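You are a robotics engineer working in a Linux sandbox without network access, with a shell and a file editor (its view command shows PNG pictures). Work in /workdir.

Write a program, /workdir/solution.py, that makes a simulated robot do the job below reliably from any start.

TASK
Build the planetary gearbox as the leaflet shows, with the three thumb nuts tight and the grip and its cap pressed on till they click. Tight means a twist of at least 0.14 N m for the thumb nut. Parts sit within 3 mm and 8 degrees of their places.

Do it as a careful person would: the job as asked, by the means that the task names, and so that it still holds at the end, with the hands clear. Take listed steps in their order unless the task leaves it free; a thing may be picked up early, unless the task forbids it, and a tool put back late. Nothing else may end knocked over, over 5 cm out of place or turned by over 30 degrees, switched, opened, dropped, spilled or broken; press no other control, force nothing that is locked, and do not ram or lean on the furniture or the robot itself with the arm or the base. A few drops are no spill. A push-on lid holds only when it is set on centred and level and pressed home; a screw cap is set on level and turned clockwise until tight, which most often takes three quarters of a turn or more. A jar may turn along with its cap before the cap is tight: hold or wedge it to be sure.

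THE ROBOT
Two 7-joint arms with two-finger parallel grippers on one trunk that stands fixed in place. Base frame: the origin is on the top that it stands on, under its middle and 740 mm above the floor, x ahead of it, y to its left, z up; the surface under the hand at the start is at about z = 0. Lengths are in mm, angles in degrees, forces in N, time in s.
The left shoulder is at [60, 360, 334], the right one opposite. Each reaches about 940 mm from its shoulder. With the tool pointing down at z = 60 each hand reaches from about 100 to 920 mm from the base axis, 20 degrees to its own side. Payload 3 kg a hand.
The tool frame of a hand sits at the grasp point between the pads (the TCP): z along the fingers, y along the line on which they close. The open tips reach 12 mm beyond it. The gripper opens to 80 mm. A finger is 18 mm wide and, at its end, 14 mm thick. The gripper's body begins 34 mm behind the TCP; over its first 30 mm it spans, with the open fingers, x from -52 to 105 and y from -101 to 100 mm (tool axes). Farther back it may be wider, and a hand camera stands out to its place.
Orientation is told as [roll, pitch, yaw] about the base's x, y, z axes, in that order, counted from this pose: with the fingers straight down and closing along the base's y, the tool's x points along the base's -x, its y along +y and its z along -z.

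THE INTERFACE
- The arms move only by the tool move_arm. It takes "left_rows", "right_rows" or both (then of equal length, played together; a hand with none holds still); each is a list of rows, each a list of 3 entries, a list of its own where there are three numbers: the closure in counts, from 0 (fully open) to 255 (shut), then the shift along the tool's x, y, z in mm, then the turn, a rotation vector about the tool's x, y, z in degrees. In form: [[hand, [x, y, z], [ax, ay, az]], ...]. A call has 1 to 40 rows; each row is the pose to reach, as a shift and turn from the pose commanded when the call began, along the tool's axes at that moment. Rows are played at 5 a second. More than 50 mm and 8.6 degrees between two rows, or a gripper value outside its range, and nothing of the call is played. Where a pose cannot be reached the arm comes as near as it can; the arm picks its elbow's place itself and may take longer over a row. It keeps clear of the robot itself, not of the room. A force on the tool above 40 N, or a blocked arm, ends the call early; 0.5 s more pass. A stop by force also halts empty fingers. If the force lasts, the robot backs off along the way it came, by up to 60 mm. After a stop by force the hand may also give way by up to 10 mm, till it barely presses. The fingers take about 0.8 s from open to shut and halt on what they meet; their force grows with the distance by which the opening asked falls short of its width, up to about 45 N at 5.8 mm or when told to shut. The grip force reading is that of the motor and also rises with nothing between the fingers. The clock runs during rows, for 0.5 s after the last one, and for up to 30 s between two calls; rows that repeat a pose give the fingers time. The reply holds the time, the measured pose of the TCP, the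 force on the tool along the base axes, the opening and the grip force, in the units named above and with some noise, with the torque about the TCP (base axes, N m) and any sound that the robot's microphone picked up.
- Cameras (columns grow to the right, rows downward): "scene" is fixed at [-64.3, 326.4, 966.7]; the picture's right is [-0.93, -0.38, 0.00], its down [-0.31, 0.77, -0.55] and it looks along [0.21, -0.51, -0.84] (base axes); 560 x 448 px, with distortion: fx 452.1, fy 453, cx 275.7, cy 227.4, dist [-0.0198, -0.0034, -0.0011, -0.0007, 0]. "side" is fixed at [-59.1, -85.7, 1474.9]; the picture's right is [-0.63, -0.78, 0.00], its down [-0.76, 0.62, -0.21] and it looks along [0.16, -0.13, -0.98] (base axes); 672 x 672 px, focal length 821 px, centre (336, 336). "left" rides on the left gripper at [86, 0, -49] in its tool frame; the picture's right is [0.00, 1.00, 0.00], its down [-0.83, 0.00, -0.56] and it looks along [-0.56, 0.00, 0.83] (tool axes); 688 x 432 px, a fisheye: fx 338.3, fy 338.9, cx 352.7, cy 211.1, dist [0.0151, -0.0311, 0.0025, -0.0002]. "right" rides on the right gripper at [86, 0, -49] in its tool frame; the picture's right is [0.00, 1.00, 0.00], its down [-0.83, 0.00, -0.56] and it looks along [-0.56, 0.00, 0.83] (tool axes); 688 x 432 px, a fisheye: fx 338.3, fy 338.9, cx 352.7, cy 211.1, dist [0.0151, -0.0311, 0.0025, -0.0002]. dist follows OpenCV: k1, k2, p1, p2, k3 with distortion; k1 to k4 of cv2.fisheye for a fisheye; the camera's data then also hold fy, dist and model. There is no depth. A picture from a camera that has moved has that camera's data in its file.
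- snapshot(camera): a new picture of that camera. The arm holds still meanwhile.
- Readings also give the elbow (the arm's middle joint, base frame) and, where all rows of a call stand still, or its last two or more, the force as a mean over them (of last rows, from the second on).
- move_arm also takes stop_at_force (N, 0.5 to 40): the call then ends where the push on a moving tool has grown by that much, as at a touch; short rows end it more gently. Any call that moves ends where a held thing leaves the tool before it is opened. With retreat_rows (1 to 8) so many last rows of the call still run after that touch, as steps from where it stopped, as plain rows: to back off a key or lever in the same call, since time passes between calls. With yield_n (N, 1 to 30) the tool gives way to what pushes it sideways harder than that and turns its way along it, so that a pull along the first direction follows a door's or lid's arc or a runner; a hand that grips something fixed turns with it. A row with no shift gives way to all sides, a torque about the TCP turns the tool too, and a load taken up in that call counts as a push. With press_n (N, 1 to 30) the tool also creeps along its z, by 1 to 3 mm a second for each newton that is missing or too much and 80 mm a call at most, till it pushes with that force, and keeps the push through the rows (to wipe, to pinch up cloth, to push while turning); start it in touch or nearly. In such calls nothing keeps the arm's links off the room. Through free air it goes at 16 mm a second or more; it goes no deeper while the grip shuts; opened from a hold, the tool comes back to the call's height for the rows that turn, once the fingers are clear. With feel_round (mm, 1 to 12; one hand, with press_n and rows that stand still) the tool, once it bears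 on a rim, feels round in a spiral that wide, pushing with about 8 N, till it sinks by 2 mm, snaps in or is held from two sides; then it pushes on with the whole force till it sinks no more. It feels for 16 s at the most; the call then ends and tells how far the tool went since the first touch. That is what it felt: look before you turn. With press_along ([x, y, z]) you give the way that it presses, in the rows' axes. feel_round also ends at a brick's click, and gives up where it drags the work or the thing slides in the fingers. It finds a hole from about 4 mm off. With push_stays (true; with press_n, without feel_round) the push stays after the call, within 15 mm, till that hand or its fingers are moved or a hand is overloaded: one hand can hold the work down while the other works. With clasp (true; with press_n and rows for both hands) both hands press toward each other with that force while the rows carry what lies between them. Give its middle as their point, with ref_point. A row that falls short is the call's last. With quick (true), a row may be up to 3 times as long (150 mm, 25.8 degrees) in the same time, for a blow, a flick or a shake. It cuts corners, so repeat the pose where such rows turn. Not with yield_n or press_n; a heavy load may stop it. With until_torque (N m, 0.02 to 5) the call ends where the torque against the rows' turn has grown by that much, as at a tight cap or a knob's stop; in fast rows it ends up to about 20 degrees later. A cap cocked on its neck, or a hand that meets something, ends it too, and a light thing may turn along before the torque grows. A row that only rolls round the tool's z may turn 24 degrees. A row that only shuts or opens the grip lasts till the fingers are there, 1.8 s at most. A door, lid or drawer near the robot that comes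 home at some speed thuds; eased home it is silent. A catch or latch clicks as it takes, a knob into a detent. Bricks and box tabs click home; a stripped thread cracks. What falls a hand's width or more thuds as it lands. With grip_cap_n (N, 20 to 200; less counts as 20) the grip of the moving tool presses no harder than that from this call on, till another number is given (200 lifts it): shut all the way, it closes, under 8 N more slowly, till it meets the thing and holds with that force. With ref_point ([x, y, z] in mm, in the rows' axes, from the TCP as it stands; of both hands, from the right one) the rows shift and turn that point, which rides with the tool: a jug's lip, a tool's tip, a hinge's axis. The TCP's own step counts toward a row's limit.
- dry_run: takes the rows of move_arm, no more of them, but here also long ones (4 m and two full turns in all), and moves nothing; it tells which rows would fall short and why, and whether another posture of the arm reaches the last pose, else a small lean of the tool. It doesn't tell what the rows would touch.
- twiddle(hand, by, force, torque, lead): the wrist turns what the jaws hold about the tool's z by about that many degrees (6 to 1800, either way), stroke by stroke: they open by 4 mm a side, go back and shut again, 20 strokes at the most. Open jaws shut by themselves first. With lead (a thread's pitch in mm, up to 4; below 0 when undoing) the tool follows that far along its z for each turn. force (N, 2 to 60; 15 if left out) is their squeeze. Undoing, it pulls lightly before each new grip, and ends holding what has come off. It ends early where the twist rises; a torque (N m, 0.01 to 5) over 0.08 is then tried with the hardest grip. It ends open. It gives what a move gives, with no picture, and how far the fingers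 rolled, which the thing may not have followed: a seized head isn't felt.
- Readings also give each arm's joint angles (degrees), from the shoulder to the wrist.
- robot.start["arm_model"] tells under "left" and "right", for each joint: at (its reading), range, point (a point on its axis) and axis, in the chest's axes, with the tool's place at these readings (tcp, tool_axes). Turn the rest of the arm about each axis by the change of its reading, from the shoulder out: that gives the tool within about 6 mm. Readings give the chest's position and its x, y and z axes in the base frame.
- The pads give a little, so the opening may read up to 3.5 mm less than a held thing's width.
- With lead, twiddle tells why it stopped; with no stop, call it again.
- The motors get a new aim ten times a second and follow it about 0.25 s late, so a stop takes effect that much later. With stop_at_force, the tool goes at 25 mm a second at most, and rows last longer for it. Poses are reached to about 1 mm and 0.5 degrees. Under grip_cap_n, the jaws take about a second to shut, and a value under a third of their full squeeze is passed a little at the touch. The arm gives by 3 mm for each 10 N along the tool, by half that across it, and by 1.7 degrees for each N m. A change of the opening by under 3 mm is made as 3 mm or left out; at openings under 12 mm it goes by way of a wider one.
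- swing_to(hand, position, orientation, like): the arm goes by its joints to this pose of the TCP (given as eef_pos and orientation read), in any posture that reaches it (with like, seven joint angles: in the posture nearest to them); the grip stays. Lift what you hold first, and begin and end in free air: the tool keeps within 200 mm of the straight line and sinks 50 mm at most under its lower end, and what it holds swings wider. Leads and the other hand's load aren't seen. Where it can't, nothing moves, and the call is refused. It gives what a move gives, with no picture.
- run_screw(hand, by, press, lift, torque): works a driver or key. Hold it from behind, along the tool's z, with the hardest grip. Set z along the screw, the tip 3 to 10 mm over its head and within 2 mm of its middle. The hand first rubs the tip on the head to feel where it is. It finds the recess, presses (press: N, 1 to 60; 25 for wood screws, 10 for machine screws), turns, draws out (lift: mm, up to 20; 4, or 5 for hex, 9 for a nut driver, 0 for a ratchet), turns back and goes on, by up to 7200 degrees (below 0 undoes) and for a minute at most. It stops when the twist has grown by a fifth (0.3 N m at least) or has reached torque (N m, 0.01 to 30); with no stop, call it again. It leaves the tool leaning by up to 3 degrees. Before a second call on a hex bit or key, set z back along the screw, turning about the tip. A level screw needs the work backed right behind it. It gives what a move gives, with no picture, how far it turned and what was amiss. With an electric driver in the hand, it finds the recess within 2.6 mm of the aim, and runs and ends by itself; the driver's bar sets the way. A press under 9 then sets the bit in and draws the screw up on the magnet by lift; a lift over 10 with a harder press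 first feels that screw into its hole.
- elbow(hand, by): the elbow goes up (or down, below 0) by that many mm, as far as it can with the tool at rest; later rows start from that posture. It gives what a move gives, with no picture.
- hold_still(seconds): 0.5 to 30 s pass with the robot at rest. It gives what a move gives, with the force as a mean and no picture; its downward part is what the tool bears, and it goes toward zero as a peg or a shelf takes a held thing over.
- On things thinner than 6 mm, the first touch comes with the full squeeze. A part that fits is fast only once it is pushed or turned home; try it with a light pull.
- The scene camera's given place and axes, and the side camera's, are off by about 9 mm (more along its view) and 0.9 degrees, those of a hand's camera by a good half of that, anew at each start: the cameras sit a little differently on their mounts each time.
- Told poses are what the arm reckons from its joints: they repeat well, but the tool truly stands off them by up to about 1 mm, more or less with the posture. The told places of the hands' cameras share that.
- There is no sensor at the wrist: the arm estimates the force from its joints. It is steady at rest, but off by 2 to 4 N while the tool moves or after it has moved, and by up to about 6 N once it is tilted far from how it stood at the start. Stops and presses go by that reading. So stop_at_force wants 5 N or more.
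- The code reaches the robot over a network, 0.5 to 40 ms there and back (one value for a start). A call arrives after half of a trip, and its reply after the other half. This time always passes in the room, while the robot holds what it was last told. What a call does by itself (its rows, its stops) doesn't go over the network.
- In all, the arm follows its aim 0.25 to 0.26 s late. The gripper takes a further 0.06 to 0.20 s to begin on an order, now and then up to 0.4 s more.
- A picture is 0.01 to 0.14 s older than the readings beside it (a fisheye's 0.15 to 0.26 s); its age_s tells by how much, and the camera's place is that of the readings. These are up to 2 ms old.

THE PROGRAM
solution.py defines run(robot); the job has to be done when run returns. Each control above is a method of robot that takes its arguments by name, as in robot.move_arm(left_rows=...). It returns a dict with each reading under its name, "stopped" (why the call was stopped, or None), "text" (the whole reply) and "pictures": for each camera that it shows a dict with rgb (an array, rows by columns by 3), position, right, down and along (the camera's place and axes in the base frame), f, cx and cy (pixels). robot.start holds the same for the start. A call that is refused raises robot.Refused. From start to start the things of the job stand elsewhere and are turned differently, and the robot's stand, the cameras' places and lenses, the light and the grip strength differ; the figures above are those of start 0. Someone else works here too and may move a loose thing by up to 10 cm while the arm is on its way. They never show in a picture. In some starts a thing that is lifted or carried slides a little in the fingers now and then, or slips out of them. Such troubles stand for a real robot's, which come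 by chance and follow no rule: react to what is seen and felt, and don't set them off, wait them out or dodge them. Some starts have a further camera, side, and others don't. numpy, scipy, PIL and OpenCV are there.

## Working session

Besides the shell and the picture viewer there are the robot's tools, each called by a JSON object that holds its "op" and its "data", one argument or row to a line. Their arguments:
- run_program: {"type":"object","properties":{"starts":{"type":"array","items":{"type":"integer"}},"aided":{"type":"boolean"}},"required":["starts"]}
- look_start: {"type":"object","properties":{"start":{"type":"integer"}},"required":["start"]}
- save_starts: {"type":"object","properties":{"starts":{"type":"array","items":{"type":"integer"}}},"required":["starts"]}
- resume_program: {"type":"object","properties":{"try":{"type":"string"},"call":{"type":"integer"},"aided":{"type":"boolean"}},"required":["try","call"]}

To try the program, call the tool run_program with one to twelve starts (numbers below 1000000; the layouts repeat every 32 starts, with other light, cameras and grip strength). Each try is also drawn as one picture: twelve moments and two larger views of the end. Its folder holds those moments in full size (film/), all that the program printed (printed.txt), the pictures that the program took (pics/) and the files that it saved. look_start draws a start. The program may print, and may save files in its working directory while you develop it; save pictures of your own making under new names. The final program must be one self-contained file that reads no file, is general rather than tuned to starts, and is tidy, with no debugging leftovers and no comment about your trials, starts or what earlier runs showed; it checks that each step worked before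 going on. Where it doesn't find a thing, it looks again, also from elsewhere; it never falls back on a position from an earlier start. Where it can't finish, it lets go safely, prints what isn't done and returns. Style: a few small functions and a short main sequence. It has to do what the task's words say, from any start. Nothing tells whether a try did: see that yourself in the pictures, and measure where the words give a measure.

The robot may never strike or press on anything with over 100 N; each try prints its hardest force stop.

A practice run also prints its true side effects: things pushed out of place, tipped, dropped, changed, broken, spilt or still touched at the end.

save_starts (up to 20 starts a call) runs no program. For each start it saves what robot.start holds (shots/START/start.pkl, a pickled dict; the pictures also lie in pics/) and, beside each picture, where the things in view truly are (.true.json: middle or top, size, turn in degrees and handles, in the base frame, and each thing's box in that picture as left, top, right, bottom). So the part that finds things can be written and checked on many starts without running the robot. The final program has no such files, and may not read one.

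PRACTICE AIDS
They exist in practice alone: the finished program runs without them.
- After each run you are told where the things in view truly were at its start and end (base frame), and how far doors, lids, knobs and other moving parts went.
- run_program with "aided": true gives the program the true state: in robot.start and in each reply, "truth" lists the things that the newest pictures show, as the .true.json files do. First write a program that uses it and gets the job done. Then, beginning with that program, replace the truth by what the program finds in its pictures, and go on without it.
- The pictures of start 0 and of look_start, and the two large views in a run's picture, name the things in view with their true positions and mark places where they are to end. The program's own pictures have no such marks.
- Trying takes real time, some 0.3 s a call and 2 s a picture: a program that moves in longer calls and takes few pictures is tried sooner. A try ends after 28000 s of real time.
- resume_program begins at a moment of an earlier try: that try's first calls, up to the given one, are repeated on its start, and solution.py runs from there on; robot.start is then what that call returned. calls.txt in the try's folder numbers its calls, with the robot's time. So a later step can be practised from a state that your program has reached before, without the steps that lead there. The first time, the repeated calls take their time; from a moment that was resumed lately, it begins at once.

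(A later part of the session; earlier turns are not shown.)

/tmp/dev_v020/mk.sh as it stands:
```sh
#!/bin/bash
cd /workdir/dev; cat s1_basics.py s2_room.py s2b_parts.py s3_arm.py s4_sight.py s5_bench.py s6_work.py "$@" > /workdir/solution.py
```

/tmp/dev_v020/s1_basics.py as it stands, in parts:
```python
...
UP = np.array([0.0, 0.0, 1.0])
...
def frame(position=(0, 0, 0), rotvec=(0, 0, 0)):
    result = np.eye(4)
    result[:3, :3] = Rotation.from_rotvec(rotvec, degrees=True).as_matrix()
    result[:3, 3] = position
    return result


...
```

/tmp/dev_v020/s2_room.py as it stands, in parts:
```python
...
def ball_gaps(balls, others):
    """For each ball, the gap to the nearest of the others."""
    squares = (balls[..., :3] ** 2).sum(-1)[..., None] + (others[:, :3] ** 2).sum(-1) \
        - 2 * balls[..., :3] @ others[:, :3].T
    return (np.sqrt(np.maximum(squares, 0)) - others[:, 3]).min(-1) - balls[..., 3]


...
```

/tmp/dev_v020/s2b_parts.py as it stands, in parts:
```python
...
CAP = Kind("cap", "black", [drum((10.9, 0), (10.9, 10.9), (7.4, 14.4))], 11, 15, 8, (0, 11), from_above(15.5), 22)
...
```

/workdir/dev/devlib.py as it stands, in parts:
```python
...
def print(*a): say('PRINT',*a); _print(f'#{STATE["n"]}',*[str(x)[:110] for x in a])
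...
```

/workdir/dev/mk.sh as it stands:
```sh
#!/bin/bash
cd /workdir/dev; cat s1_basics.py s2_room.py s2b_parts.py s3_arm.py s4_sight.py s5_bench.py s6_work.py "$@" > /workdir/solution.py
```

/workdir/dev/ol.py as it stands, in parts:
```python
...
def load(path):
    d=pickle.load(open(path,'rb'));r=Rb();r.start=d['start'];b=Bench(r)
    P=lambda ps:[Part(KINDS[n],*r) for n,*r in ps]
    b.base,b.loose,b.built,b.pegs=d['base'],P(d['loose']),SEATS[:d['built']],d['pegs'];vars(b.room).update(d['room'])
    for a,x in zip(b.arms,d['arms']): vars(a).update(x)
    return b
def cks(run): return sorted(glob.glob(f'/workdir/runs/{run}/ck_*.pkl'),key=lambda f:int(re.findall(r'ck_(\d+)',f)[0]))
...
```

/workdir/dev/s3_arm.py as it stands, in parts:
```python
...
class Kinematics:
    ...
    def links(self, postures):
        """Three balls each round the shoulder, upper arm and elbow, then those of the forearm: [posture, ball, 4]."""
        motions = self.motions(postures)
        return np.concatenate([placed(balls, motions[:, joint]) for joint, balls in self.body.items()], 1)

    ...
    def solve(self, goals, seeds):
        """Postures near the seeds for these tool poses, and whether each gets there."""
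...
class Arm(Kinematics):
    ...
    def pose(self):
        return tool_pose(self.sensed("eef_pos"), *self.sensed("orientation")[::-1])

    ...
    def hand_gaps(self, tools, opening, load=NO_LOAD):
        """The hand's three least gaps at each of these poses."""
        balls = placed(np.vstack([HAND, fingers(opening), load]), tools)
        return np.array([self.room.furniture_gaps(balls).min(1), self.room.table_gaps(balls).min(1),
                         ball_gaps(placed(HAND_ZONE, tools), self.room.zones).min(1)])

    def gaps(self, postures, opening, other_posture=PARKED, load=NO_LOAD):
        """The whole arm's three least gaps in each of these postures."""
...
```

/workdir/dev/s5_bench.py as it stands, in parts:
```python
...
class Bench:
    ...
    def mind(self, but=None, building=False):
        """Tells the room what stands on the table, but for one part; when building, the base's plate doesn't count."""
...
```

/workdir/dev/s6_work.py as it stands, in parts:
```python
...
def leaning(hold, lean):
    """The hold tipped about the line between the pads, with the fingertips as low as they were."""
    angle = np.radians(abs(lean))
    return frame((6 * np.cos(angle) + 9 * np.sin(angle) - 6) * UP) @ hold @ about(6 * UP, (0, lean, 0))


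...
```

```bash
cd /workdir/dev; cat s6_work.py; cat devlib.py
```

```text
# ---------------------------------------------------------------- picking up and putting down

LEANS = np.array([-36, -30, -24, -15, 0, 15, 30, 42, 48, 54, 60])
LEAN_COSTS = np.maximum(LEANS / 15, -LEANS / 8)
WIDE_OPEN = 80
DETOUR = 11  # the cost of putting a part down to take it anew


@dataclass(eq=False)
class Grasp:
    cost: float
    arm: Arm
    part: Part
    hold: np.ndarray       # the tool's pose in the part's frame
    width: float           # what the fingers span
    opening: float
    posture: np.ndarray    # above the part
    suits: bool            # whether the part can go straight into its seat when held like this


def leaning(hold, lean):
    """The hold tipped about the line between the pads, with the fingertips as low as they were."""
    angle = np.radians(abs(lean))
    return frame((6 * np.cos(angle) + 9 * np.sin(angle) - 6) * UP) @ hold @ about(6 * UP, (0, lean, 0))


def landing(kind, held):
    """How best to stand a part that is held like this on the table: the cost, and the tool's pose over the origin."""
    tools = np.array([tool_pose((0, 0, 0), 0, lean) for lean in LEANS])
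    parts, balls = tools @ held, placed(np.vstack([HAND, fingers(kind.width)]), tools)
    touch = -(kind.hull @ parts[:, 2, :3].T + parts[:, 2, 3]).min(0)
    drop = np.maximum((balls[..., 3] - balls[..., 2]).max(1) + 1 - touch, 0)
    costs = tilt_of(parts) / 4 + drop + LEAN_COSTS
    best = costs.argmin()
    return costs[best] - LEAN_COSTS[best], frame([*-parts[best, :2, 3], touch[best] + drop[best]]) @ tools[best]


def pinches(part):
    """Holds across a level line through a tipped part, about which the hand can turn it upright."""
    kind = part.kind
    lines = [(carry(pose, [*hold[:2, 3], kind.waist]), pose[:3, :3] @ hold[:3, 1])
             for pose in turned(part.pose, 120 if kind is BRIDGE else 10) for hold in kind.holds[:1 + (kind is BRIDGE)]]
    least = min(abs(line[2]) for _, line in lines)
    return [np.linalg.inv(part.pose) @ tool_pose([*middle[:2], max(middle[2] + 5, 15.5)], bearing_of(line) - 90)
            for middle, line in lines if abs(line[2]) < least + 0.05]


def grasps(bench, part, arm, choices, width, opening, suits=False):
    """The handiest grasp of these choices (hold, cost), in a list; an empty one if none can be made."""
    bench.mind(but=part)
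    goals, costs = [part.pose @ hold for hold, _ in choices], [cost + 0.5 * arm.is_parked for _, cost in choices]
    return [Grasp(cost, arm, part, choices[number][0], width, opening, posture, suits)
            for cost, number, posture in (arm.options(goals, opening, part.kind.lift, costs)[:1] if goals else [])]


def all_round(kind, choices):
    return [(turn @ hold, cost) for hold, cost in choices for turn in turned(np.eye(4), kind.period)]


def detours(bench, part):
    """Grasps after which the part is stood on the table again: leaning ones, for a small part even with only one finger
    reaching in, and for a tipped part those that bring it nearest to upright."""
    def leans(holds):
        holds = [(leaning(hold, lean), cost) for hold in holds for lean, cost in zip(LEANS, LEAN_COSTS)]
        return [(hold, cost + landing(kind, np.linalg.inv(hold))[0]) for hold, cost in holds]

    kind = part.kind
    ways = [(all_round(kind, leans(kind.holds)), kind.width, kind.width + 12)]
    if part.askew:
        width = kind.width if kind in (RING, BRIDGE) else 2 * kind.radius
        ways = ways[:int(tilt_of(part.pose) < 30)] + [(leans(pinches(part)), width, width + 12)]
    if kind in (NUT, CAP):
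        aside = (WIDE_OPEN - kind.width) / 2 - 4
        ways.append(([(hold @ frame((0, y, 0)), cost + 2) for hold, cost in ways[-1][0] for y in (-aside, aside)],
                     kind.width, WIDE_OPEN))
    return [grasp for way in ways for arm in bench.arms for grasp in grasps(bench, part, arm, *way)]


def plan_grasp(bench, parts, seat):
    """The best grasp of one of these parts: one that suits the seat, unless a detour is much handier."""
    kind, found, seating = seat.kind, [], {}
    for arm in bench.arms:
        bench.mind(building=True)
        goals = turned(arm.base @ seat.release, kind.period)
        choices = [(hold, 1.5 * cost + (hold - kind.holds[0])[2, 3]) for hold in kind.holds
                   for cost, _, _ in arm.options(goals @ hold, kind.width + 8, seat.lift)[:1]]
        seating[arm] = min([cost for _, cost in choices], default=np.inf)
        found += [grasp for part in parts if not part.askew
                  for grasp in grasps(bench, part, arm, all_round(kind, choices), kind.width, kind.width + 12, True)]
    bench.builder = min(seating, key=seating.get)
    extra = DETOUR + seating[bench.builder]
    if all(grasp.cost > extra + 2 for grasp in found):
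        found += [grasp for part in parts for grasp in detours(bench, part)]
    if not found:
        raise Trouble(f"no hand can take the {kind.name}")
    return min(found, key=lambda grasp: grasp.cost + (0 if grasp.suits else extra))


def approach(bench, seat):
    """Brings a hand over a loose part for this seat; returns the grasp, set right by a picture from there, and that."""
    kind = seat.kind
    for _ in range(16):
        grasp = plan_grasp(bench, bench.find(kind), seat)
        arm, planned = grasp.arm, grasp.part
        bench.mind()
        arm.grip(grasp.opening)
        if not arm.try_above(planned.pose @ grasp.hold, grasp.posture):
            continue
        view = arm.look()
        if planned.askew:
            return grasp, view
        bench.loose.remove(planned)
        for part in bench.notice(view, planned.place):
            if part.kind is kind and length(part.place - planned.place) < 6:
                part.pose = min(turned(part.pose, kind.period), key=lambda pose: length(pose[:3, 0] - planned.pose[:3, 0]))
                grasp.part, goal = part, part.pose @ grasp.hold
                bench.mind(but=part)
                if (arm.hand_gaps(goal[None], grasp.opening) > LEAST_GAPS).all() and arm.can_reach(goal):
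                    return grasp, view
                arm.shunned.append(grasp.posture)
        if kind in bench.missing():
            bench.stray = planned
    raise Trouble(f"no hand gets at the {kind.name}")


def pick_up(bench, seat):
    """Takes a part for this seat and lifts it; returns the grasp."""
    grasp, view = approach(bench, seat)
    arm, part, kind, goal = grasp.arm, grasp.part, seat.kind, grasp.part.pose @ grasp.hold
    bench.loose.remove(part)
    bench.stray = part
    turning, pivot = 5 * (kind.trials > 1 or part.askew), frame(part.pose[:3, 3])
    arm.go(raised(goal, max(part.heights.max() + 18 - goal[2, 3], 10)))
    if arm.feel(goal, 4, 10):
        arm.shunned.append(grasp.posture)
        raise Trouble(f"the fingers met something beside the {kind.name}")
    pose, shares = fit([bench.rest_of(view, kind) for view in (view, arm.look())], kind, part.pose,
                       [5, 5, 1, 0, 0, turning], pivot=pivot)
    if shares[1] < 0.3:
        raise Trouble(f"the {kind.name} is not between the fingers")
    held = np.linalg.inv(arm.pose) @ pose
    if grasp.opening == WIDE_OPEN:
        held[1, 3] = 0
    arm.grip(0)
    if not -4.5 < arm.opening - grasp.width < 2:
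        arm.grip(grasp.opening)
        arm.shunned.append(grasp.posture)
        raise Trouble(f"the fingers did not close on the {kind.name}")
    view = bench.rest_of(arm.look(), kind)
    pose, shares = fit([view], kind, view.tool @ held, [1, 1, 0, 0, 0, turning], pivot=pivot)
    arm.held, bench.stray = Part(kind, np.linalg.inv(view.tool) @ pose, shares[0]), None
    arm.retreat()
    return grasp


def see_hold(bench, arm):
    """Takes a picture and notes how far the held part has slid and turned in the fingers."""
    kind = arm.held.kind
    view = bench.plain(arm.look(), kind)
    pose, _ = fit([view], kind, view.tool @ arm.held.pose, [0, 0, 5, 0, 0, 0], (20, 10, 4))
    pose, shares = fit([view], kind, pose, [0, 0, 5, 0, 0, 3 * (kind.trials > 1)], (3, 2))
    if shares[0] < 0.5 * arm.held.score:
        raise Trouble(f"the {kind.name} has tipped in the fingers")
    arm.held.pose = np.linalg.inv(view.tool) @ pose


def room_at(bench, places, kind):
    """How much room a part would have at these places, counting the wide berth that a hand needs round the robot."""
    balls = np.c_[places, np.full(len(places), kind.radius)]
    robot = np.array([(0, 0, 0, 130)] + [(*arm.shoulder[:2], 0, 210) for arm in bench.arms])
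    return np.minimum.reduce([drum_gaps(balls, bench.room.drums * [1, 1, 1, 9]), ball_gaps(balls, robot),
                              bench.room.leaflet_gaps(places) - kind.radius - 40, 630 - abs(places[:, 1] - bench.base[1, 3])])


def put_down(bench, arm):
    """Stands the held part, as upright as may be, on a free patch of the table that is easy to get at."""
    kind, (_, tool) = arm.held.kind, landing(arm.held.kind, arm.held.pose)
    for _ in range(4):
        bench.mind()
        places = table_grid((330, 0), 200, 500)[::12, ::12].reshape(-1, 3)
        places = places[(length(places[:, :2] - arm.shoulder[:2]) < 650) & (places[:, 0] + kind.radius < 500)]
        awkward = np.maximum(abs(length(places[:, :2] - bench.builder.shoulder[:2]) - 480) - 130, 0)
        costs = length(places - arm.pose[:3, 3]) / 100 + awkward / 12 \
            - np.minimum(room_at(bench, places, kind), 105 - kind.radius) / 8
        poses, costs = zip(*[(pose, costs[k]) for k in np.argsort(costs)[:15] for pose in turned(frame(places[k]), 30)])
        spot = poses[arm.go_above(np.array(poses) @ tool, arm.opening + 12, kind.lift, costs)]
        bench.notice(arm.look().without([Part(kind, arm.pose @ arm.held.pose)]), spot[:2, 3], 100)
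        if room_at(bench, spot[None, :3, 3], kind) > 10:
            break
    if not arm.feel(frame(6 * UP) @ spot @ tool, 3, 10):
        arm.feel(frame(-UP) @ spot @ tool, 1, 6)
    bench.stray = Part(kind, spot)
    arm.let_go(arm.opening + 12)


def free_hands(bench):
    """Lifts the hands out of what they were at, and stands on the table what they still hold."""
    for arm in bench.arms:
        if arm.has_lost:
            bench.stray, arm.held = Part(arm.held.kind, arm.pose @ arm.held.pose), None
        arm.retreat()
        if arm.held:
            put_down(bench, arm)


# ---------------------------------------------------------------- building in

NUDGES = [(0, 0, 0)] + [(*polar(1.5, angle)[:2], (-1) ** k) for k, angle in enumerate((0, 180, 60, 240, 120, 300))]
ATTEMPTS = 16
THREAD_LEAD, TIGHT = 1.25, 0.22
PUSHES = [(1, 30), (1, 40), (3, 40), (5, 40)]  # the length of the rows, and the force at which they end


def lower(arm, seat, pose):
    """Lowers the held part into its seat; where it is held up, tries again a little to the side.

    A bearing need only get on to its pin: it slides down that by itself.
    """
    kind, hold = seat.kind, np.linalg.inv(arm.held.pose)
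    beyond, leeway, force = (0, max(seat.entry - 4 - pose[2, 3], 2.5), 22) if kind is BEARING else (2.5, 2.5, 12)
    arm.go(frame((seat.entry + 6 - pose[2, 3]) * UP) @ pose @ hold)
    for x, y, turn in NUDGES:
        goal = pose @ frame((x, y, 0), np.degrees(1.5 * turn / kind.radius) * (kind.trials > 1) * UP) @ hold
        if x or y:
            arm.feel(frame(3 * UP) @ arm.aim, 3, 30)
            arm.feel(frame((arm.aim[2, 3] - goal[2, 3]) * UP) @ goal, 3, 30)
        if arm.aim[2, 3] < goal[2, 3] + 4 or not arm.feel(frame(3 * UP) @ goal, 3, force):
            arm.feel(frame(-beyond * UP) @ goal, 1, force - 4)
        if arm.pose[2, 3] < goal[2, 3] + leeway:
            return
    raise Trouble(f"the {kind.name} does not go into its place")


def insert(bench, arm, seat):
    """Carries the held part over its seat, takes aim, lowers it and lets go."""
    kind = seat.kind
    if kind in (RING, BRIDGE):
        see_hold(bench, arm)
    bench.mind(building=True)
    poses = turned(arm.base @ seat.release, kind.period)
    pose = poses[arm.go_above(poses @ np.linalg.inv(arm.held.pose), kind.width + 8, seat.lift)]
    see_hold(bench, arm)
    lower(arm, seat, pose)
    bench.stray = Part(kind, pose)
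    arm.let_go(kind.width + 8)


def look_at_seat(bench, arm, seat):
    """Looks at a seat from up to three sides; returns how high the part sits in it, or None if it doesn't."""
    kind, pose = seat.kind, arm.base @ seat.pose
    highest = seat.short * (kind is not BEARING)
    costs = np.maximum(-polar(1, SIGHTS[:, 0]) @ seat.pose[:3, 3], 0) / 10 * (kind is NUT)  # no sun gear behind a nut
    for view in bench.close_ups([arm], carry(pose, kind.waist * UP), costs=costs):
        seen, shares = fit([bench.plain(view, kind)], kind, frame(highest / 2 * UP) @ pose,
                           [0.5, 0.5, 5, 0, 0, 5 * (kind.trials > 1)], (10, 5, 2))
        off = seen[:3, 3] - pose[:3, 3]
        if shares[0] > 0.4 and length(off[:2]) < (1.8 if kind is RING else 3) and -2.5 < off[2] < highest + 3.5:
            return off[2]
    return None


def over_seat(arm, seat, height):
    """The tool's pose that high over a seat, upright and turned as it is."""
    return tool_pose((arm.base @ seat.pose)[:3, 3] + height * UP, bearing_of(-arm.aim[:3, 0]))


def tighten(bench, arm, seat, rise):
    """Spins a nut down its post and twists it; tells whether it got tight."""
    arm.grip(NUT.width + 8)
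    for height in np.maximum(rise + 15.5 - np.arange(5) * 3.5, 17):
        if arm.feel(over_seat(arm, seat, height), 5, 12):
            raise Trouble("the fingers met something beside a thumb nut")
        stopped = arm.call("twiddle", hand=arm.side, by=1800, lead=THREAD_LEAD, torque=TIGHT)
        arm.aim, arm.closure = arm.pose, int(255 * (1 - arm.opening / 80))
        if "torque" in (stopped or ""):
            arm.retreat()
            if (look_at_seat(bench, arm, seat) or 0) > 3.5:
                raise Trouble("a thumb nut binds before it is down")
            return True
    return False


def press_home(arm, seat):
    """Presses on the part with the shut fingertips, harder each time; tells whether it clicked."""
    top = over_seat(arm, seat, seat.kind.height + 12)
    arm.grip(0)
    for step, force in PUSHES:
        arm.go(frame(6 * UP) @ top)
        arm.feel(frame(-18 * UP) @ top, step, force)
        if "snap" in arm.sounds:
            return True
    return False


def finish(bench, arm, seat):
    """Tells whether the part is in its seat, after making it fast there if it is one that needs that."""
    rise = look_at_seat(bench, arm, seat)
    done = rise is not None
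    if done and seat.kind is NUT:
        done = tighten(bench, arm, seat, rise)
    elif done and seat.kind in (GRIP, CAP):
        done = press_home(arm, seat)
    arm.retreat()
    return done


def build(bench, seat):
    """Brings a part into this seat."""
    for arm in bench.arms:
        arm.shunned, arm.sounds = [], ""
    for _ in range(ATTEMPTS):
        if bench.vain_hunts > 2:
            break
        try:
            free_hands(bench)
            if bench.stray and length(bench.stray.place - (bench.base @ seat.pose)[:2, 3]) < 25 and finish(bench, arm, seat):
                bench.built, bench.stray = bench.built + [seat], None
                return
            grasp = pick_up(bench, seat)
            arm = grasp.arm
            if grasp.suits:
                insert(bench, arm, seat)
        except Trouble as trouble:
            print(f"Trying again, since {trouble}.")
    raise Trouble(f"the {seat.kind.name} could not be brought to its place")


def withdraw(bench):
    """Lets go safely and takes the hands out of the way."""
    for step in (free_hands, free_hands, Bench.park, Bench.park):
        with contextlib.suppress(Trouble):
            step(bench)


def run(robot):
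    bench = Bench(robot)
    try:
        bench.survey()
        for seat in SEATS:
            build(bench, seat)
        print("The gearbox is built.")
    except Trouble as trouble:
        print(f"Stopped, since {trouble}. Not done:", ", ".join(seat.kind.name for seat in SEATS[len(bench.built):]))
    withdraw(bench)


import pickle, time, inspect, traceback
np.set_printoptions(suppress=True,precision=2,linewidth=250)
LIMIT=1800;LOG=[];OUT=open('out.txt','w',buffering=1);STATE={'truth':{}}
_print=print
def say(*a): _print(*a,file=OUT)
def print(*a): say('PRINT',*a); _print(f'#{STATE["n"]}',*[str(x)[:110] for x in a])
def six(T): return np.r_[T[:3,3],Rotation.from_matrix(T[:3,:3]).as_rotvec(degrees=True)]
def save(): pickle.dump(LOG,open('log.pkl','wb'))
def show(side,r,tag=''):
    g=lambda n:r[side+'_'+n]
    ex={k:v for k,v in r.items() if not k.startswith(('left','right','chest')) and k not in('text','pictures','clock','truth','arm_model') and not k.startswith(('stopped ','stops so')) and v}
    say(f'#{STATE.get("n")} {side[0]} {tag} t{r["clock"]}',g('eef_pos'),g('orientation'),'F',g('wrist_force'),'Mz',g('moment')[2],'w',g('grip_width'),str(ex).replace("; the commanded pose now lies on the row's line, as far along as the tool got",'').replace('the force on the tool changed by as much as was asked','FORCE')[:400] if ex else '')
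class Spy:
    def __init__(s,robot): s._r=robot; STATE['n']=0; STATE['start']=robot.start
    def __getattr__(s,name):
        f=getattr(s._r,name)
        if name in('start','Refused'): return f
        def call(**k):
            STATE['n']+=1
            if STATE['n']>LIMIT: raise SystemError('call limit')
            try: r=f(**k)
            except s._r.Refused as e: STATE['n']-=1; say(f'#{STATE["n"]} REFUSED',name,str(e)[:150]); raise
            if name=='snapshot': STATE['pic']=r['pictures'][k['camera']];STATE['truth']=r.get('truth')
            elif name=='dry_run':
                if 'fall short' in r['text']: say(f'#{STATE["n"]} dry',r['text'][:200].replace('\n',' '))
            else:
                opts={a:b for a,b in k.items() if not a.endswith('rows') and a not in('like','position','orientation','hand','seconds')}
                side=k.get('hand') or ('left' if 'left_rows' in k else 'right')
                if name!='hold_still' or r.get('heard') or r.get('stopped'):
                    who=[x.function for x in inspect.stack(0)[1:9] if x.function not in('call','follow','go','feel','hop','swing','try_above','go_above','<module>','_look','look')][:1]
                    show(side,r,name[:5]+' '+' '.join(who+[f'{x}={y}' for x,y in opts.items()]))
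                    if name=='twiddle': say('      TEXT',[l for l in r['text'].split('\n') if not l.startswith(('left','right','chest','clock'))])
            return r
        return call
_look=Arm.look
def look(s):
    try: return _look(s)
    finally:
        LOG.append(dict(tag=inspect.stack(0)[1].function,n=STATE['n'],cam=s.side,pic={k:v for k,v in STATE['pic'].items() if k!='rgb'},mount=s.mount,base=s.base,truth=STATE.get('truth'),read={k:v for k,v in s.reading.items() if k not in('pictures','text')}));say(f'#{STATE["n"]} picture {len(LOG)-1} {LOG[-1]["tag"]} q',s.posture.round().astype(int))
Arm.look=look
_fit=fit
def fit(views,kind,pose,slack,*a,**k):
    p,q=_fit(views,kind,pose,slack,*a,**k);who=[f.function for f in inspect.stack(0)[1:3]]
    if who[0]!='locate':
        say('   fit',who[0],kind.name,'at',p[:3,3],'yaw %.1f'%bearing_of(p[:3,0]),'tilt',np.degrees(p[:2,2]),'moved',p[:3,3]-pose[:3,3],'in tool',carry(np.linalg.inv(views[-1].tool),p[:3,3]),'share',q)
        if LOG: LOG[-1].setdefault('fits',[]).append((kind.name,p))
    return p,q
_plan=plan_grasp
def plan_grasp(*a):
    g=_plan(*a);T=g.part.pose@g.hold
    say('PLAN',g.part.kind.name,g.part.pose[:3,3],'%.2f'%g.part.score,g.arm.side,'cost %.1f'%g.cost,'lean %.0f'%np.degrees(np.arcsin(T[2,0])),'open',g.opening,'suits',g.suits);return g
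plan_grasp.__name__='plan_grasp'
_examine=examine
def examine(views,kind,point):
    p=_examine(views,kind,point);T=[t for t in STATE.get('truth') or [] if length(np.array(t['centre'][:2])-p.place)<45]
    say('EXAMINE',kind.name,carry(p.pose,kind.height/2*UP),'tilt %.0f'%tilt_of(p.pose),'score %.2f'%p.score,'low %.1f'%p.heights.min(),'TRUE',[(t['name'],t['centre'],t.get('tilt')) for t in T]);return p
def report(bench):
    for a in bench.arms: say(a.side,'mount',six(np.linalg.inv(MOUNT)@a.mount),'base',six(a.base))
    say('leaflet',six(bench.room.leaflet))
    for p in bench.loose: say(p.kind.name,p.pose[:3,3],'%.2f %.0f'%(p.score,p.distance))
KINDS={k.name:k for k in COUNTS}
def checkpoint(bench,tag):
    P=lambda ps:[(p.kind.name,p.pose,p.score,p.distance) for p in ps]
    d=dict(n=STATE['n'],start={k:v for k,v in STATE['start'].items() if k!='pictures'},base=bench.base,loose=P(bench.loose),built=len(bench.built),pegs=bench.pegs,room=dict(vars(bench.room)),
        arms=[{k:({a:b for a,b in v.items() if a!='pictures'} if k=='reading' else v) for k,v in vars(a).items() if k in('reading','aim','closure','hover','mount','base','random')} for a in bench.arms])
    pickle.dump(d,open(f'ck_{STATE["n"]}.pkl','wb')); say('CHECKPOINT',STATE['n'],tag)
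def restore(robot,path):
    d=pickle.load(open(path,'rb'))
    class R:
        start=d['start']
        def __getattr__(s,n): return getattr(robot,n)
    b=_Bench(Spy(R()));STATE['n']=d['n']
    P=lambda ps:[Part(KINDS[n],*r) for n,*r in ps]
    b.base,b.loose,b.built,b.pegs=d['base'],P(d['loose']),SEATS[:d['built']],d['pegs'];vars(b.room).update(d['room'])
    for a,x in zip(b.arms,d['arms']): vars(a).update(x)
    return b
_Bench=Bench;RESUME=None;UNTIL=99
def run(robot):
    bench=restore(robot,RESUME) if RESUME else Bench(Spy(robot))
    try:
        if not RESUME: bench.survey();report(bench)
        for seat in SEATS[len(bench.built):UNTIL]:
            checkpoint(bench,f'seat {len(bench.built)} {seat.kind.name}');build(bench,seat)
        print('built')
    except Trouble as trouble: print(f'Stopped, since {trouble}. Built {len(bench.built)}')
    except Exception: print('CRASH');say(traceback.format_exc())
    finally: save()
    STATE['n']-=100*(STATE['n']>LIMIT)
    try: withdraw(bench)
    finally: save()
```

```bash
cd /workdir/dev; cat plan.py; cat e16.py; cat ol.py; ls /workdir/runs | tail -20; ls /workdir/runs/021_start159 | head -30
```

```text
import sys
exec(open('/workdir/dev/off.py').read())
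sys.path.insert(0,'/workdir/dev')
NAMES={'skate bearing':BEARING,'sun gear':SUN,'planet gear':PLANET,'ring gear':RING,'three-armed bridge':BRIDGE,'thumb nut':NUT,'hand grip':GRIP,'centre cap':CAP}
LAY=pickle.load(open('/workdir/dev/layouts.pkl','rb'));LAY[23]=(340,0)
def world(s):
    r=Rb();r.start=pickle.load(open(f'/workdir/shots/{s}/start.pkl','rb'));b=Bench(r)
    b.base=frame((*LAY[s],0));b.room.wall=LAY[s][1]+850
    for A in b.arms: A.reading=dict(A.reading);A.reading[A.side+'_joint angles']=PARKED;A.base=b.base
    b.room.leaflet,b.room.leaflet_reach=frame((LAY[s][0]+190,LAY[s][1],0)),225
    for t in truth(s):
        if 'leaf' in t['name']: b.room.leaflet=frame((*t['centre'][:2],0),(t['yaw']+90)*UP)@frame((-96,0,0))
        if t['name'] in NAMES:
            k=NAMES[t['name']];p=frame((*t['centre'][:2],k.rests[0]),t['yaw']*UP)
            if k is PLANET: p=p@frame(rotvec=15*UP)
            if k is BRIDGE: p=p@frame(rotvec=90*UP)@frame((-10.5,0,0))
            b.loose.append(Part(k,p))
    b.pegs=[p.place for p in b.loose if p.kind is BEARING];b.mind()
    return b
if __name__=='__main__':
  for s in map(int,sys.argv[1:]) if sys.argv[1:] else range(32):
    b=world(s);out=[];t=time.time()
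    for seat in SEATS:
        parts=[p for p in b.loose if p.kind is seat.kind]
        if not parts: out.append('?');b.built.append(seat);continue
        try:
            G=plan_grasp(b,parts,seat);arm,part,q=G.arm,G.part,G.posture;b.mind(but=part)
            low=arm.solve((part.pose@G.hold)[None],[q])[0];g=arm.gaps(low,G.opening)[:,0]
            c=arm.strain(low)[0];T=arm.tools(q)[0]
            out.append(f'{arm.side[0]}{c:.0f}'+('F' if abs(q[4])>90 else '')+('' if G.suits else f'(L{np.degrees(np.arcsin(T[2,0])):.0f}'+('W)' if G.opening==80 else ')'))+(f'<{seat.kind.name[:4]} {part.place[0]:.0f},{part.place[1]:.0f} gaps {g[0]:.0f},{g[1]:.0f},{g[2]:.0f}>' if g[0]<6 or g[1]<3 or g[2]<8 else ''))
        except Trouble: out.append(f'[{seat.kind.name} {parts[0].place}]');part=parts[0]
        b.loose.remove(part);b.built.append(seat)
    print(s,' '.join(out),'%.0fs'%(time.time()-t),flush=True)
def run(robot):
    b=Bench(Spy(robot));b.survey();report(b);a=b.arms[0];a.grip(80);cap=[p for p in b.loose if p.kind is CAP][0];b.mind(but=cap)
    for lean,y,dyaw in ((48,28,-32),(54,14,-32),(51,22,-34),(51,28,-30)):
        g=frame((17.5,-256,0),(112+dyaw)*UP)@leaning(CAP.holds[0],lean)@frame((0,y,0))
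        S=np.array(a.seeds(g));Q,ok=a.solve(np.array([g]*len(S)),S);Q=Q[ok];Q=Q[np.argsort(Q[:,0])]
        A,ok=a.solve(raised(np.array([g]*len(Q)),70),Q)
        for q,h in zip(Q[ok],A[ok]):
            try: a.swing(h);t=robot.dry_run(**a.rows(a.poses_to(g,8)))['text']
            except Trouble as e: t='T '+str(e)
            say('RES',lean,y,dyaw,q.round().astype(int),a.posture.round().astype(int),a.gaps(q[None],80)[:,0].round(),t[:260].replace('right hand would fall short:',''))
# offline helpers
exec(open('/workdir/dev/plan.py').read().split("if __"+"name__")[0])
import glob,re
from mont import mont
KINDS={k.name:k for k in COUNTS}
def load(path):
    d=pickle.load(open(path,'rb'));r=Rb();r.start=d['start'];b=Bench(r)
    P=lambda ps:[Part(KINDS[n],*r) for n,*r in ps]
    b.base,b.loose,b.built,b.pegs=d['base'],P(d['loose']),SEATS[:d['built']],d['pegs'];vars(b.room).update(d['room'])
    for a,x in zip(b.arms,d['arms']): vars(a).update(x)
    return b
def cks(run): return sorted(glob.glob(f'/workdir/runs/{run}/ck_*.pkl'),key=lambda f:int(re.findall(r'ck_(\d+)',f)[0]))
def logs(run):
    L=pickle.load(open(f'/workdir/runs/{run}/log.pkl','rb'))
    F=sorted([f for f in glob.glob(f'/workdir/runs/{run}/pics/*.png') if not f.split('/')[-1].startswith('000_')],key=lambda f:int(f.split('/')[-1].split('_')[0]))
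    if L and 'rgb' not in L[0]['pic']:
        for l,f in zip(L[::-1],F[::-1]): l['file']=f
    return L
def mkview(l):
    s=l['cam'];T=tool_pose(l['read'][s+'_eef_pos'],*l['read'][s+'_orientation'][::-1])
    return View(dict(l['pic'],rgb=cv2.imread(l['file'])[...,::-1]) if 'file' in l else l['pic'],T,l['mount'],l['read'].get(s+'_grip_width',80))
_v=open('/workdir/dev/vis.py').read(); exec(_v[_v.index('def bgr'):])
020_start128
020_start133
020_start135
020_start138
020_start144
020_start149
020_start154
020_start159
021_start103
021_start127
021_start128
021_start133
021_start135
021_start138
021_start144
021_start147
021_start159
022_start159
023_start159
024_start159
calls.txt
ck_112.pkl
ck_143.pkl
ck_171.pkl
ck_200.pkl
ck_231.pkl
ck_295.pkl
ck_323.pkl
ck_351.pkl
ck_422.pkl
ck_489.pkl
ck_603.pkl
ck_643.pkl
ck_683.pkl
ck_769.pkl
ck_801.pkl
film
film.png
log.pkl
out.txt
pics
printed.txt
solution.py
```

```bash
cd /workdir; cat runs/024_start159/out.txt | cut -c1-260 | tail -50; cat dev/e15.py
```

```text
#128 r swing run t136.4 [9.9, -216.9, 87.6] [-0.3, 54.1, 79.5] F [3.1, -2.5, -2.8] Mz -0.02 w 79.9 
RES 54 14 -32 [ 71  22  21 166   6  46   9] [ 65   5  29 165  11  64   6] [352.   7.   4.]  row 6, 7, 8, 9, 10 (row 6: the arm would meet the robot's body; short by 9.0 mm and 0.0 degrees; another posture of the arm reaches the last pose)
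#129 r swing run t138.1 [9.9, -217.2, 87.3] [-0.3, 54.1, 79.6] F [2.0, -2.4, -2.7] Mz 0.09 w 79.9 
RES 54 14 -32 [102  20  -2 165  23  49  -4] [ 98   4  -3 165  14  64   3] [352.   7.   4.]  row 6, 7, 8, 9, 10 (row 6: the arm would meet the robot's body; short by 9.0 mm and 0.0 degrees; another posture of the arm reaches the last pose)
#130 r swing run t139.6 [9.7, -217.3, 87.4] [-0.3, 54.1, 79.5] F [2.0, -2.5, -3.3] Mz 0.07 w 79.9 
RES 54 14 -32 [122  22 -17 165  32  52 -10] [126   5 -29 165  17  65   1] [352.   7.   4.]  row 6, 7, 8, 9, 10 (row 6: the arm would meet the robot's body; short by 9.0 mm and 0.0 degrees; another posture of the arm reaches the last pose)
#131 r swing run t141.0 [9.7, -216.7, 87.4] [-0.3, 54.1, 79.6] F [1.2, -1.4, -1.9] Mz 0.12 w 79.9 
RES 54 14 -32 [151  29 -39 163  46  61 -21] [153   8 -54 165  21  66  -3] [352.   7.   4.]  row 6, 7, 8, 9, 10 (row 6: the arm would meet the robot's body; short by 9.0 mm and 0.0 degrees; another posture of the arm reaches the last pose)
#132 r swing run t141.8 [9.8, -216.9, 87.4] [-0.4, 54.1, 79.5] F [1.3, -1.6, -2.0] Mz 0.11 w 79.9 
RES 54 14 -32 [152  30 -40 163  47  61 -22] [153   8 -54 165  21  66  -3] [352.   7.   4.]  row 6, 7, 8, 9, 10 (row 6: the arm would meet the robot's body; short by 9.0 mm and 0.0 degrees; another posture of the arm reaches the last pose)
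#133 r swing run t144.8 [30.2, -228.6, 85.4] [-10.6, 59.3, 69.8] F [1.0, -2.4, -0.5] Mz 0.04 w 79.9 
#134 r swing run t146.4 [41.6, -232.0, 88.7] [-18.5, 62.3, 62.2] F [1.0, -3.2, -1.4] Mz 0.09 w 79.9 
#134 REFUSED swing_to it found no way there; nothing moved
#135 dry right hand would fall short: row 9, 10, 11, 12, 13, 14, 15, 16, 17, 18, 19, 20, 21, 22, 23, 24, 25, 26, 27, 28, 29, 30, 31, 32, 33, 34, 35, 36, 37, 38, 39, 40 (row 9: the arm would meet the robot's bo
RES 51 22 -34 [ 33  33  45 167 -25  45  33] [ 82  11   7 162   5  71  12] [359.   8.   3.] T the right arm can't take that way
#136 r swing run t148.8 [3.7, -216.2, 87.6] [0.2, 51.0, 78.1] F [1.6, -1.2, -1.7] Mz 0.09 w 79.9 
RES 51 22 -34 [ 46  27  39 168 -11  43  23] [ 29   4  66 167  12  61   8] [359.   8.   3.]  row 6, 7, 8, 9, 10 (row 6: the arm would meet the robot's body; short by 7.0 mm and 0.0 degrees; another posture of the arm reaches the last pose)
#137 r swing run t150.6 [3.6, -216.0, 88.1] [0.3, 51.1, 78.1] F [1.5, -0.9, -2.3] Mz 0.03 w 79.9 
RES 51 22 -34 [ 71  20  23 168  10  42   9] [ 63   2  33 167  15  61   5] [359.   8.   3.]  row 6, 7, 8, 9, 10 (row 6: the arm would meet the robot's body; short by 7.0 mm and 0.0 degrees; another posture of the arm reaches the last pose)
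#138 r swing run t152.3 [3.3, -216.9, 88.1] [0.2, 51.1, 78.1] F [1.6, -0.7, -1.9] Mz 0.01 w 79.9 
RES 51 22 -34 [104  19  -1 167  27  46  -4] [ 81   2  16 167  16  62   4] [359.   8.   3.]  row 6, 7, 8, 9, 10 (row 6: the arm would meet the robot's body; short by 7.0 mm and 0.0 degrees; another posture of the arm reaches the last pose)
#139 r swing run t154.2 [3.4, -217.0, 88.2] [0.3, 51.1, 78.1] F [1.1, -0.5, -2.4] Mz 0.12 w 79.9 
RES 51 22 -34 [123  20 -17 166  35  49 -10] [123   2 -26 167  18  62   3] [359.   8.   3.]  row 6, 7, 8, 9, 10 (row 6: the arm would meet the robot's body; short by 7.0 mm and 0.0 degrees; another posture of the arm reaches the last pose)
#140 r swing run t155.7 [3.4, -217.0, 88.1] [0.2, 51.1, 78.1] F [1.0, -0.4, -2.1] Mz 0.17 w 79.9 
RES 51 22 -34 [144  24 -33 165  45  55 -17] [141   2 -44 167  18  62   2] [359.   8.   3.]  row 6, 7, 8, 9, 10 (row 6: the arm would meet the robot's body; short by 7.0 mm and 0.0 degrees; another posture of the arm reaches the last pose)
#141 r swing run t156.7 [3.4, -217.0, 88.1] [0.2, 51.1, 78.1] F [1.0, -0.7, -2.2] Mz 0.17 w 79.9 
RES 51 22 -34 [151  26 -38 165  48  58 -20] [153   3 -55 167  19  62   1] [359.   8.   3.]  row 6, 7, 8, 9, 10 (row 6: the arm would meet the robot's body; short by 7.0 mm and 0.0 degrees; another posture of the arm reaches the last pose)
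#142 r swing run t158.6 [22.1, -222.1, 80.4] [-9.0, 53.1, 71.9] F [2.4, -1.8, -1.9] Mz -0.02 w 79.9 
#143 r swing run t160.2 [24.9, -224.7, 74.9] [-11.2, 55.2, 71.2] F [2.4, -2.1, -1.1] Mz 0.04 w 79.9 
#143 REFUSED swing_to it found no way there; nothing moved
#144 dry right hand would fall short: row 25, 26, 27, 28, 29, 30, 31, 32, 33, 34, 35, 36, 37, 38, 39, 40 (row 25: the arm would meet the robot's body; short by 3.0 mm and 1.0 degrees; no clear posture reaches 
RES 51 28 -30 [ 37  33  45 167 -24  46  33] [ 87   8   7 164   8  63  10] [367.   8.  -4.] T the right arm can't take that way
#144 REFUSED swing_to it found no way there; nothing moved
#146 r move_ run t168.7 [-3.9, -217.0, 86.6] [0.0, 51.5, 82.0] F [1.0, -1.3, -0.9] Mz 0.01 w 79.9 
RES 51 28 -30 [ 49  27  39 167 -12  43  24] [ 88   3  11 166  15  62   4] [367.   8.  -4.]  row 1, 2, 3, 4, 5, 6, 7, 8, 9, 10 (row 1: the arm would meet the robot's body; short by 8.0 mm and 0.0 degrees; another posture of the arm reaches the last pose)
#146 REFUSED swing_to it found no way there; nothing moved
#148 r move_ run t177.8 [-4.0, -217.7, 86.7] [0.0, 51.5, 82.0] F [2.0, -1.3, -1.8] Mz -0.04 w 79.9 
RES 51 28 -30 [ 75  21  23 168   9  43   9] [ 76   3  24 166  14  62   5] [367.   8.  -4.]  row 1, 2, 3, 4, 5, 6, 7, 8, 9, 10 (row 1: the arm would meet the robot's body; short by 6.0 mm and 0.0 degrees; another posture of the arm reaches the last pose)
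#148 REFUSED swing_to it found no way there; nothing moved
#150 r move_ run t186.3 [-4.5, -217.3, 87.0] [-0.6, 51.5, 81.5] F [1.7, -1.5, -3.3] Mz 0.05 w 79.9 
RES 51 28 -30 [107  19  -1 167  26  46  -3] [ 76   3  24 166  14  62   6] [367.   8.  -4.]  row 1, 2, 3, 4, 5, 6, 7, 8, 9, 10 (row 1: the arm would meet the robot's body; short by 6.0 mm and 0.0 degrees; another posture of the arm reaches the last pose)
#150 REFUSED swing_to it found no way there; nothing moved
#152 r move_ run t194.8 [-4.4, -217.3, 87.0] [-0.6, 51.4, 81.5] F [1.7, -1.3, -3.4] Mz 0.05 w 79.9 
RES 51 28 -30 [126  20 -17 166  34  50 -10] [ 76   3  24 166  14  62   5] [367.   8.  -4.]  row 1, 2, 3, 4, 5, 6, 7, 8, 9, 10 (row 1: the arm would meet the robot's body; short by 6.0 mm and 0.0 degrees; another posture of the arm reaches the last pose)
#152 REFUSED swing_to it found no way there; nothing moved
#153 dry right hand would fall short: row 8, 9, 10, 11, 12, 13, 14, 15, 16, 17, 18, 19, 20, 21, 22, 23, 24, 25, 26, 27, 28, 29, 30, 31, 32, 33, 34, 35, 36, 37, 38, 39, 40 (row 8: the arm would meet the robot's
RES 51 28 -30 [153  26 -37 164  47  57 -19] [ 76   3  24 166  14  62   5] [367.   8.  -4.] T the right arm can't take that way
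#153 REFUSED swing_to it found no way there; nothing moved
#154 dry right hand would fall short: row 7, 8, 9, 10, 11, 12, 13, 14, 15, 16, 17, 18, 19, 20, 21, 22, 23, 24, 25, 26, 27, 28, 29, 30, 31, 32, 33, 34, 35, 36, 37, 38, 39, 40 (row 7: the arm would meet the robo
RES 51 28 -30 [162  30 -44 164  51  61 -22] [ 76   3  24 166  14  62   5] [367.   8.  -4.] T the right arm can't take that way
def rel(a,g):
    c=np.linalg.inv(a.aim)@g;return [a.closure,c[:3,3].tolist(),Rotation.from_matrix(c[:3,:3]).as_rotvec(degrees=True).tolist()]
def run(robot):
    b=Bench(Spy(robot));b.room.wall=650;b.room.leaflet=frame((480,-6,0));b.room.leaflet_reach=600
    b.room.drums=np.array([[0,0,1,1.]])
    b.room.drums=np.array([[0,0,2000,70.]])
    for a in b.arms: a.go(frame((-30,0,70))@a.aim);a.swing(PARKED);a.grip(80)
    R,L=b.arms;res=[];t0=time.time()
    case=int(abs(robot.start['left_eef_pos'][0]*10+robot.start['right_eef_pos'][1]*10))%2
    for c,phi in (((17.5,-256),112),((172,-368),-4)):
      for a in (R,L):
        if a is L and phi<0: continue
        a.go_above([tool_pose((330,-100,250),y) for y in (-30,0,30,60)])
        b.room.drums=np.array([[0,0,1,1.]])
        for dyaw in range(-60,61,7):
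          for lean in (-33,-27,42,48,54):
            for y in (-28,-14,0,14,28):
                if y*dyaw*np.sign(lean)*SIGN<0: continue
                g=frame((*c,0),(phi+dyaw+180*(lean<0)+TURN)*UP)@leaning(CAP.holds[0],lean)@frame((0,y,0))
                gaps=a.hand_gaps(g[None],80)[:,0]
                if gaps[2]<-16 or gaps[1]<-8: continue
                txt=robot.dry_run(**{a.side+'_rows':[rel(a,g)]})['text']
                res.append(dict(c=c,side=a.side,dyaw=dyaw,lean=lean,y=y,g=g,gaps=gaps,txt=txt))
        say(c,a.side,len(res),time.time()-t0);pickle.dump(res,open('probe.pkl','wb'))
SIGN=0;TURN=0
```

```bash
cd /workdir/dev; ./mk.sh; cat off.py; cat > t31.py <<'E'
exec(open('/workdir/dev/ol.py').read())
np.set_printoptions(suppress=True,precision=1,linewidth=200)
b=load(cks('021_start159')[-1])
cap=[p for p in b.loose if p.kind is CAP][0];print(cap.pose[:3,3],b.base[:3,3]);b.mind(but=cap)
rng=np.random.default_rng(0)
for lean,y,dyaw in ((48,28,-32),(54,14,-32),(54,28,-11)):
  g=frame((17.5,-256,0),(112+dyaw)*UP)@leaning(CAP.holds[0],lean)@frame((0,y,0))
  for a in b.arms:
    S=rng.uniform(a.low,a.high,(400,7))
    Q,ok=a.solve(np.array([g]*len(S)),S);Q,ok=a.solve(np.array([g]*len(S)),Q);Q=Q[ok]
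    print(lean,y,dyaw,a.side,len(Q),'hand',a.hand_gaps(g[None],80)[:,0])
    G=a.gaps(Q,80);keep=[]
    for k in np.argsort(-G[2]):
        if all(abs(Q[k]-Q[j]).max()>45 for j in keep): keep.append(k)
    for k in keep[:9]:
        L=a.links(Q[k])[0]
        print('   ',Q[k].round().astype(int),G[:,k],'zones',ball_gaps(L[6:],b.room.zones).min().round(),'wrist',L[-1,:3].round(),'elbow',L[7,:3].round())
print(b.arms[0].low,b.arms[0].high)
E
python3 t31.py
```

```text
import glob,json,pickle,time,sys
exec(''.join(open('/workdir/dev/'+f).read() for f in('s1_basics.py','s2_room.py','s2b_parts.py','s3_arm.py','s4_sight.py','s5_bench.py','s6_work.py')))
class Rb:pass
def truth(s):
    allt={}
    for f in sorted(glob.glob(f'/workdir/shots/{s%32}/pics/*.true.json')):
        for x in json.load(open(f))['things']: allt[(x['name'],tuple(x['centre']))]=x
    return list(allt.values())
np.set_printoptions(suppress=True,precision=1,linewidth=200)
[  16.4 -255.8    0. ] [289.9 -49.9  -0. ]
48 28 -32 right 215 hand [367.4   6.7   2.3]
    [-151   88  -63  162   86  120  -40] [367.4   6.7   2.3] zones 44.0 wrist [ -46. -130.  207.] elbow [-253. -449.  305.]
    [160  26 -43 166  52  57 -21] [367.4   6.7   2.3] zones 57.0 wrist [ -23. -144.  218.] elbow [-103. -240.  590.]
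    [ 28 -87 117 162  86 118 -40] [367.4   6.7   2.3] zones 44.0 wrist [ -46. -130.  207.] elbow [-255. -446.  311.]
    [ -4  73  57 163 -69  80  65] [171.8   6.7   2.3] zones 59.0 wrist [  92. -134.  185.] elbow [ 379. -312.  384.]
    [-52 -18 162 168  37  47 -10] [367.4   6.7   2.3] zones 55.0 wrist [  -8. -150.  221.] elbow [ -27. -207.  609.]
    [110  17  -4 168  30  44  -5] [367.4   6.7   2.3] zones 52.0 wrist [  -0. -152.  222.] elbow [   5. -198.  612.]
    [-125  -22 -144  170   -3   39   18] [367.4   6.7   2.3] zones 76.0 wrist [  35. -155.  219.] elbow [ 124. -183.  601.]
    [ 162  -95 -124  162  -80  103   70] [148.4   6.7   2.3] zones 48.0 wrist [  96. -129.  179.] elbow [ 376. -391.  260.]
    [ -4 -37 126 164  62  68 -27] [367.4   6.7   2.3] zones 52.0 wrist [ -32. -140.  215.] elbow [-164. -279.  557.]
48 28 -32 left 165 hand [367.4   6.7   2.3]
    [  47   55   44  115 -162   25  -57] [304.8   6.7   2.3] zones 68.0 wrist [  84. -140.  192.] elbow [217. 107. 468.]
    [-133  -55 -136  115 -162   25  -57] [304.9   6.7   2.3] zones 68.0 wrist [  84. -140.  192.] elbow [217. 107. 468.]
    [-159  -87 -116  120 -154   39 -103] [193.3   6.7   2.3] zones 75.0 wrist [104. -97. 142.] elbow [328. 175. 315.]
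    [-29 -59 131 118 155  34  64] [322.  -11.1   2.3] zones 15.0 wrist [ -65. -107.  185.] elbow [-171.  161.  452.]
    [153  60 -50 118 154  34  66] [321.1 -14.9   2.3] zones 19.0 wrist [ -66. -105.  183.] elbow [-177.  165.  446.]
    [  20   90   65  120 -154   41 -106] [186.    6.7   2.3] zones 72.0 wrist [103. -94. 138.] elbow [332. 183. 298.]
54 14 -32 right 198 hand [352.1   7.4   3.7]
    [ -6  77  56 160 -66  87  63] [161.8   7.4   3.7] zones 78.0 wrist [ 107. -121.  172.] elbow [ 383. -325.  362.]
    [162  35 -47 162  53  67 -26] [352.1   7.4   3.7] zones 34.0 wrist [ -13. -123.  203.] elbow [-140. -232.  559.]
    [ 94  20   4 166  19  48  -1] [352.1   7.4   3.7] zones 36.0 wrist [  24. -135.  211.] elbow [  40. -173.  601.]
    [  4 -58 121 160  67  89 -37] [352.1   7.4   3.7] zones 27.0 wrist [ -26. -115.  196.] elbow [-235. -310.  466.]
    [-104  -22 -162  166    9   46    7] [352.1   7.4   3.7] zones 46.0 wrist [  35. -136.  210.] elbow [  81. -170.  599.]
    [-155   95  -61  158   83  127  -46] [352.1   3.8   3.7] zones 21.0 wrist [ -35. -108.  189.] elbow [-252. -426.  265.]
    [-57 -22 162 165  32  52 -11] [352.1   7.4   3.7] zones 33.0 wrist [   9. -131.  209.] elbow [ -23. -185.  597.]
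    [ 162  -95 -124  158  -75  106   69] [146.4   7.4   3.7] zones 66.0 wrist [ 111. -117.  166.] elbow [ 376. -391.  258.]
    [-161  -45 -130  164  -42   58   44] [296.5   7.4   3.7] zones 89.0 wrist [  88. -131.  191.] elbow [ 286. -215.  519.]
54 14 -32 left 0 hand [352.1   7.4   3.7]
54 28 -11 right 207 hand [382.2  -3.1  -2.9]
    [-162   57  -58  159   63   86  -40] [382.2  -3.1  -2.9] zones 81.0 wrist [ -91. -142.  194.] elbow [-238. -383.  467.]
    [ -90  -22 -162  165    1   48    8] [382.2  -3.1  -2.9] zones 45.0 wrist [ -21. -140.  210.] elbow [  35. -169.  598.]
    [ 83  23  23 165  -4  48  11] [382.2  -3.1  -2.9] zones 47.0 wrist [ -16. -139.  209.] elbow [  52. -164.  595.]
    [ 35  45  51 162 -44  62  42] [338.3  -3.1  -2.9] zones 51.0 wrist [  22. -119.  193.] elbow [ 236. -157.  520.]
    [-16 -29 142 162  40  59 -21] [382.2  -3.1  -2.9] zones 75.0 wrist [ -65. -146.  206.] elbow [-130. -254.  578.]
    [162  28 -37 162  38  58 -20] [382.2  -3.1  -2.9] zones 75.0 wrist [ -64. -146.  206.] elbow [-123. -249.  581.]
    [-162  -66 -123  159  -60   81   55] [219.7  -3.1  -2.9] zones 44.0 wrist [  34. -108.  180.] elbow [ 331. -199.  420.]
    [ 40 -97 119 156  80 125 -51] [382.2  -3.1  -2.9] zones 84.0 wrist [-104. -137.  184.] elbow [-223. -505.  256.]
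    [  1  93  58 157 -73 108  65] [141.4  -3.1  -2.9] zones 38.0 wrist [ 39. -99. 170.] elbow [ 371. -283.  271.]
54 28 -11 left 138 hand [382.2  -3.1  -2.9]
    [-154  -87 -115  124 -162   63  -81] [206.1  -3.1  -2.9] zones 26.0 wrist [ 44. -84. 151.] elbow [312. 153. 313.]
    [  26   87   65  124 -162   63  -81] [206.1  -3.1  -2.9] zones 26.0 wrist [ 44. -84. 151.] elbow [312. 153. 313.]
    [-101  -42 -162  117 -149   37  -27] [369.   -3.1  -2.9] zones 34.0 wrist [   6. -130.  203.] elbow [ 84.  91. 518.]
    [-12 -84 120 110 162  19 101] [315.1  -3.1  -2.9] zones 60.0 wrist [-129.  -99.  126.] elbow [-236.  221.  327.]
    [  83   41   14  117 -149   36  -25] [373.5  -3.1  -2.9] zones 26.0 wrist [   2. -131.  204.] elbow [ 71.  92. 520.]
    [ -41  -52  141  110 -162   19   27] [329.9  -3.1  -7.8] zones -8.0 wrist [ -73. -145.  203.] elbow [-126.  132.  476.]
    [ 138   51  -38  111 -161   19   24] [331.   -3.1 -14.2] zones -14.0 wrist [ -69. -145.  204.] elbow [-120.  130.  480.]
[-164.  -99. -164.    6. -164.  -33. -209.] [164.  99. 164. 174. 164. 179. 119.]
```

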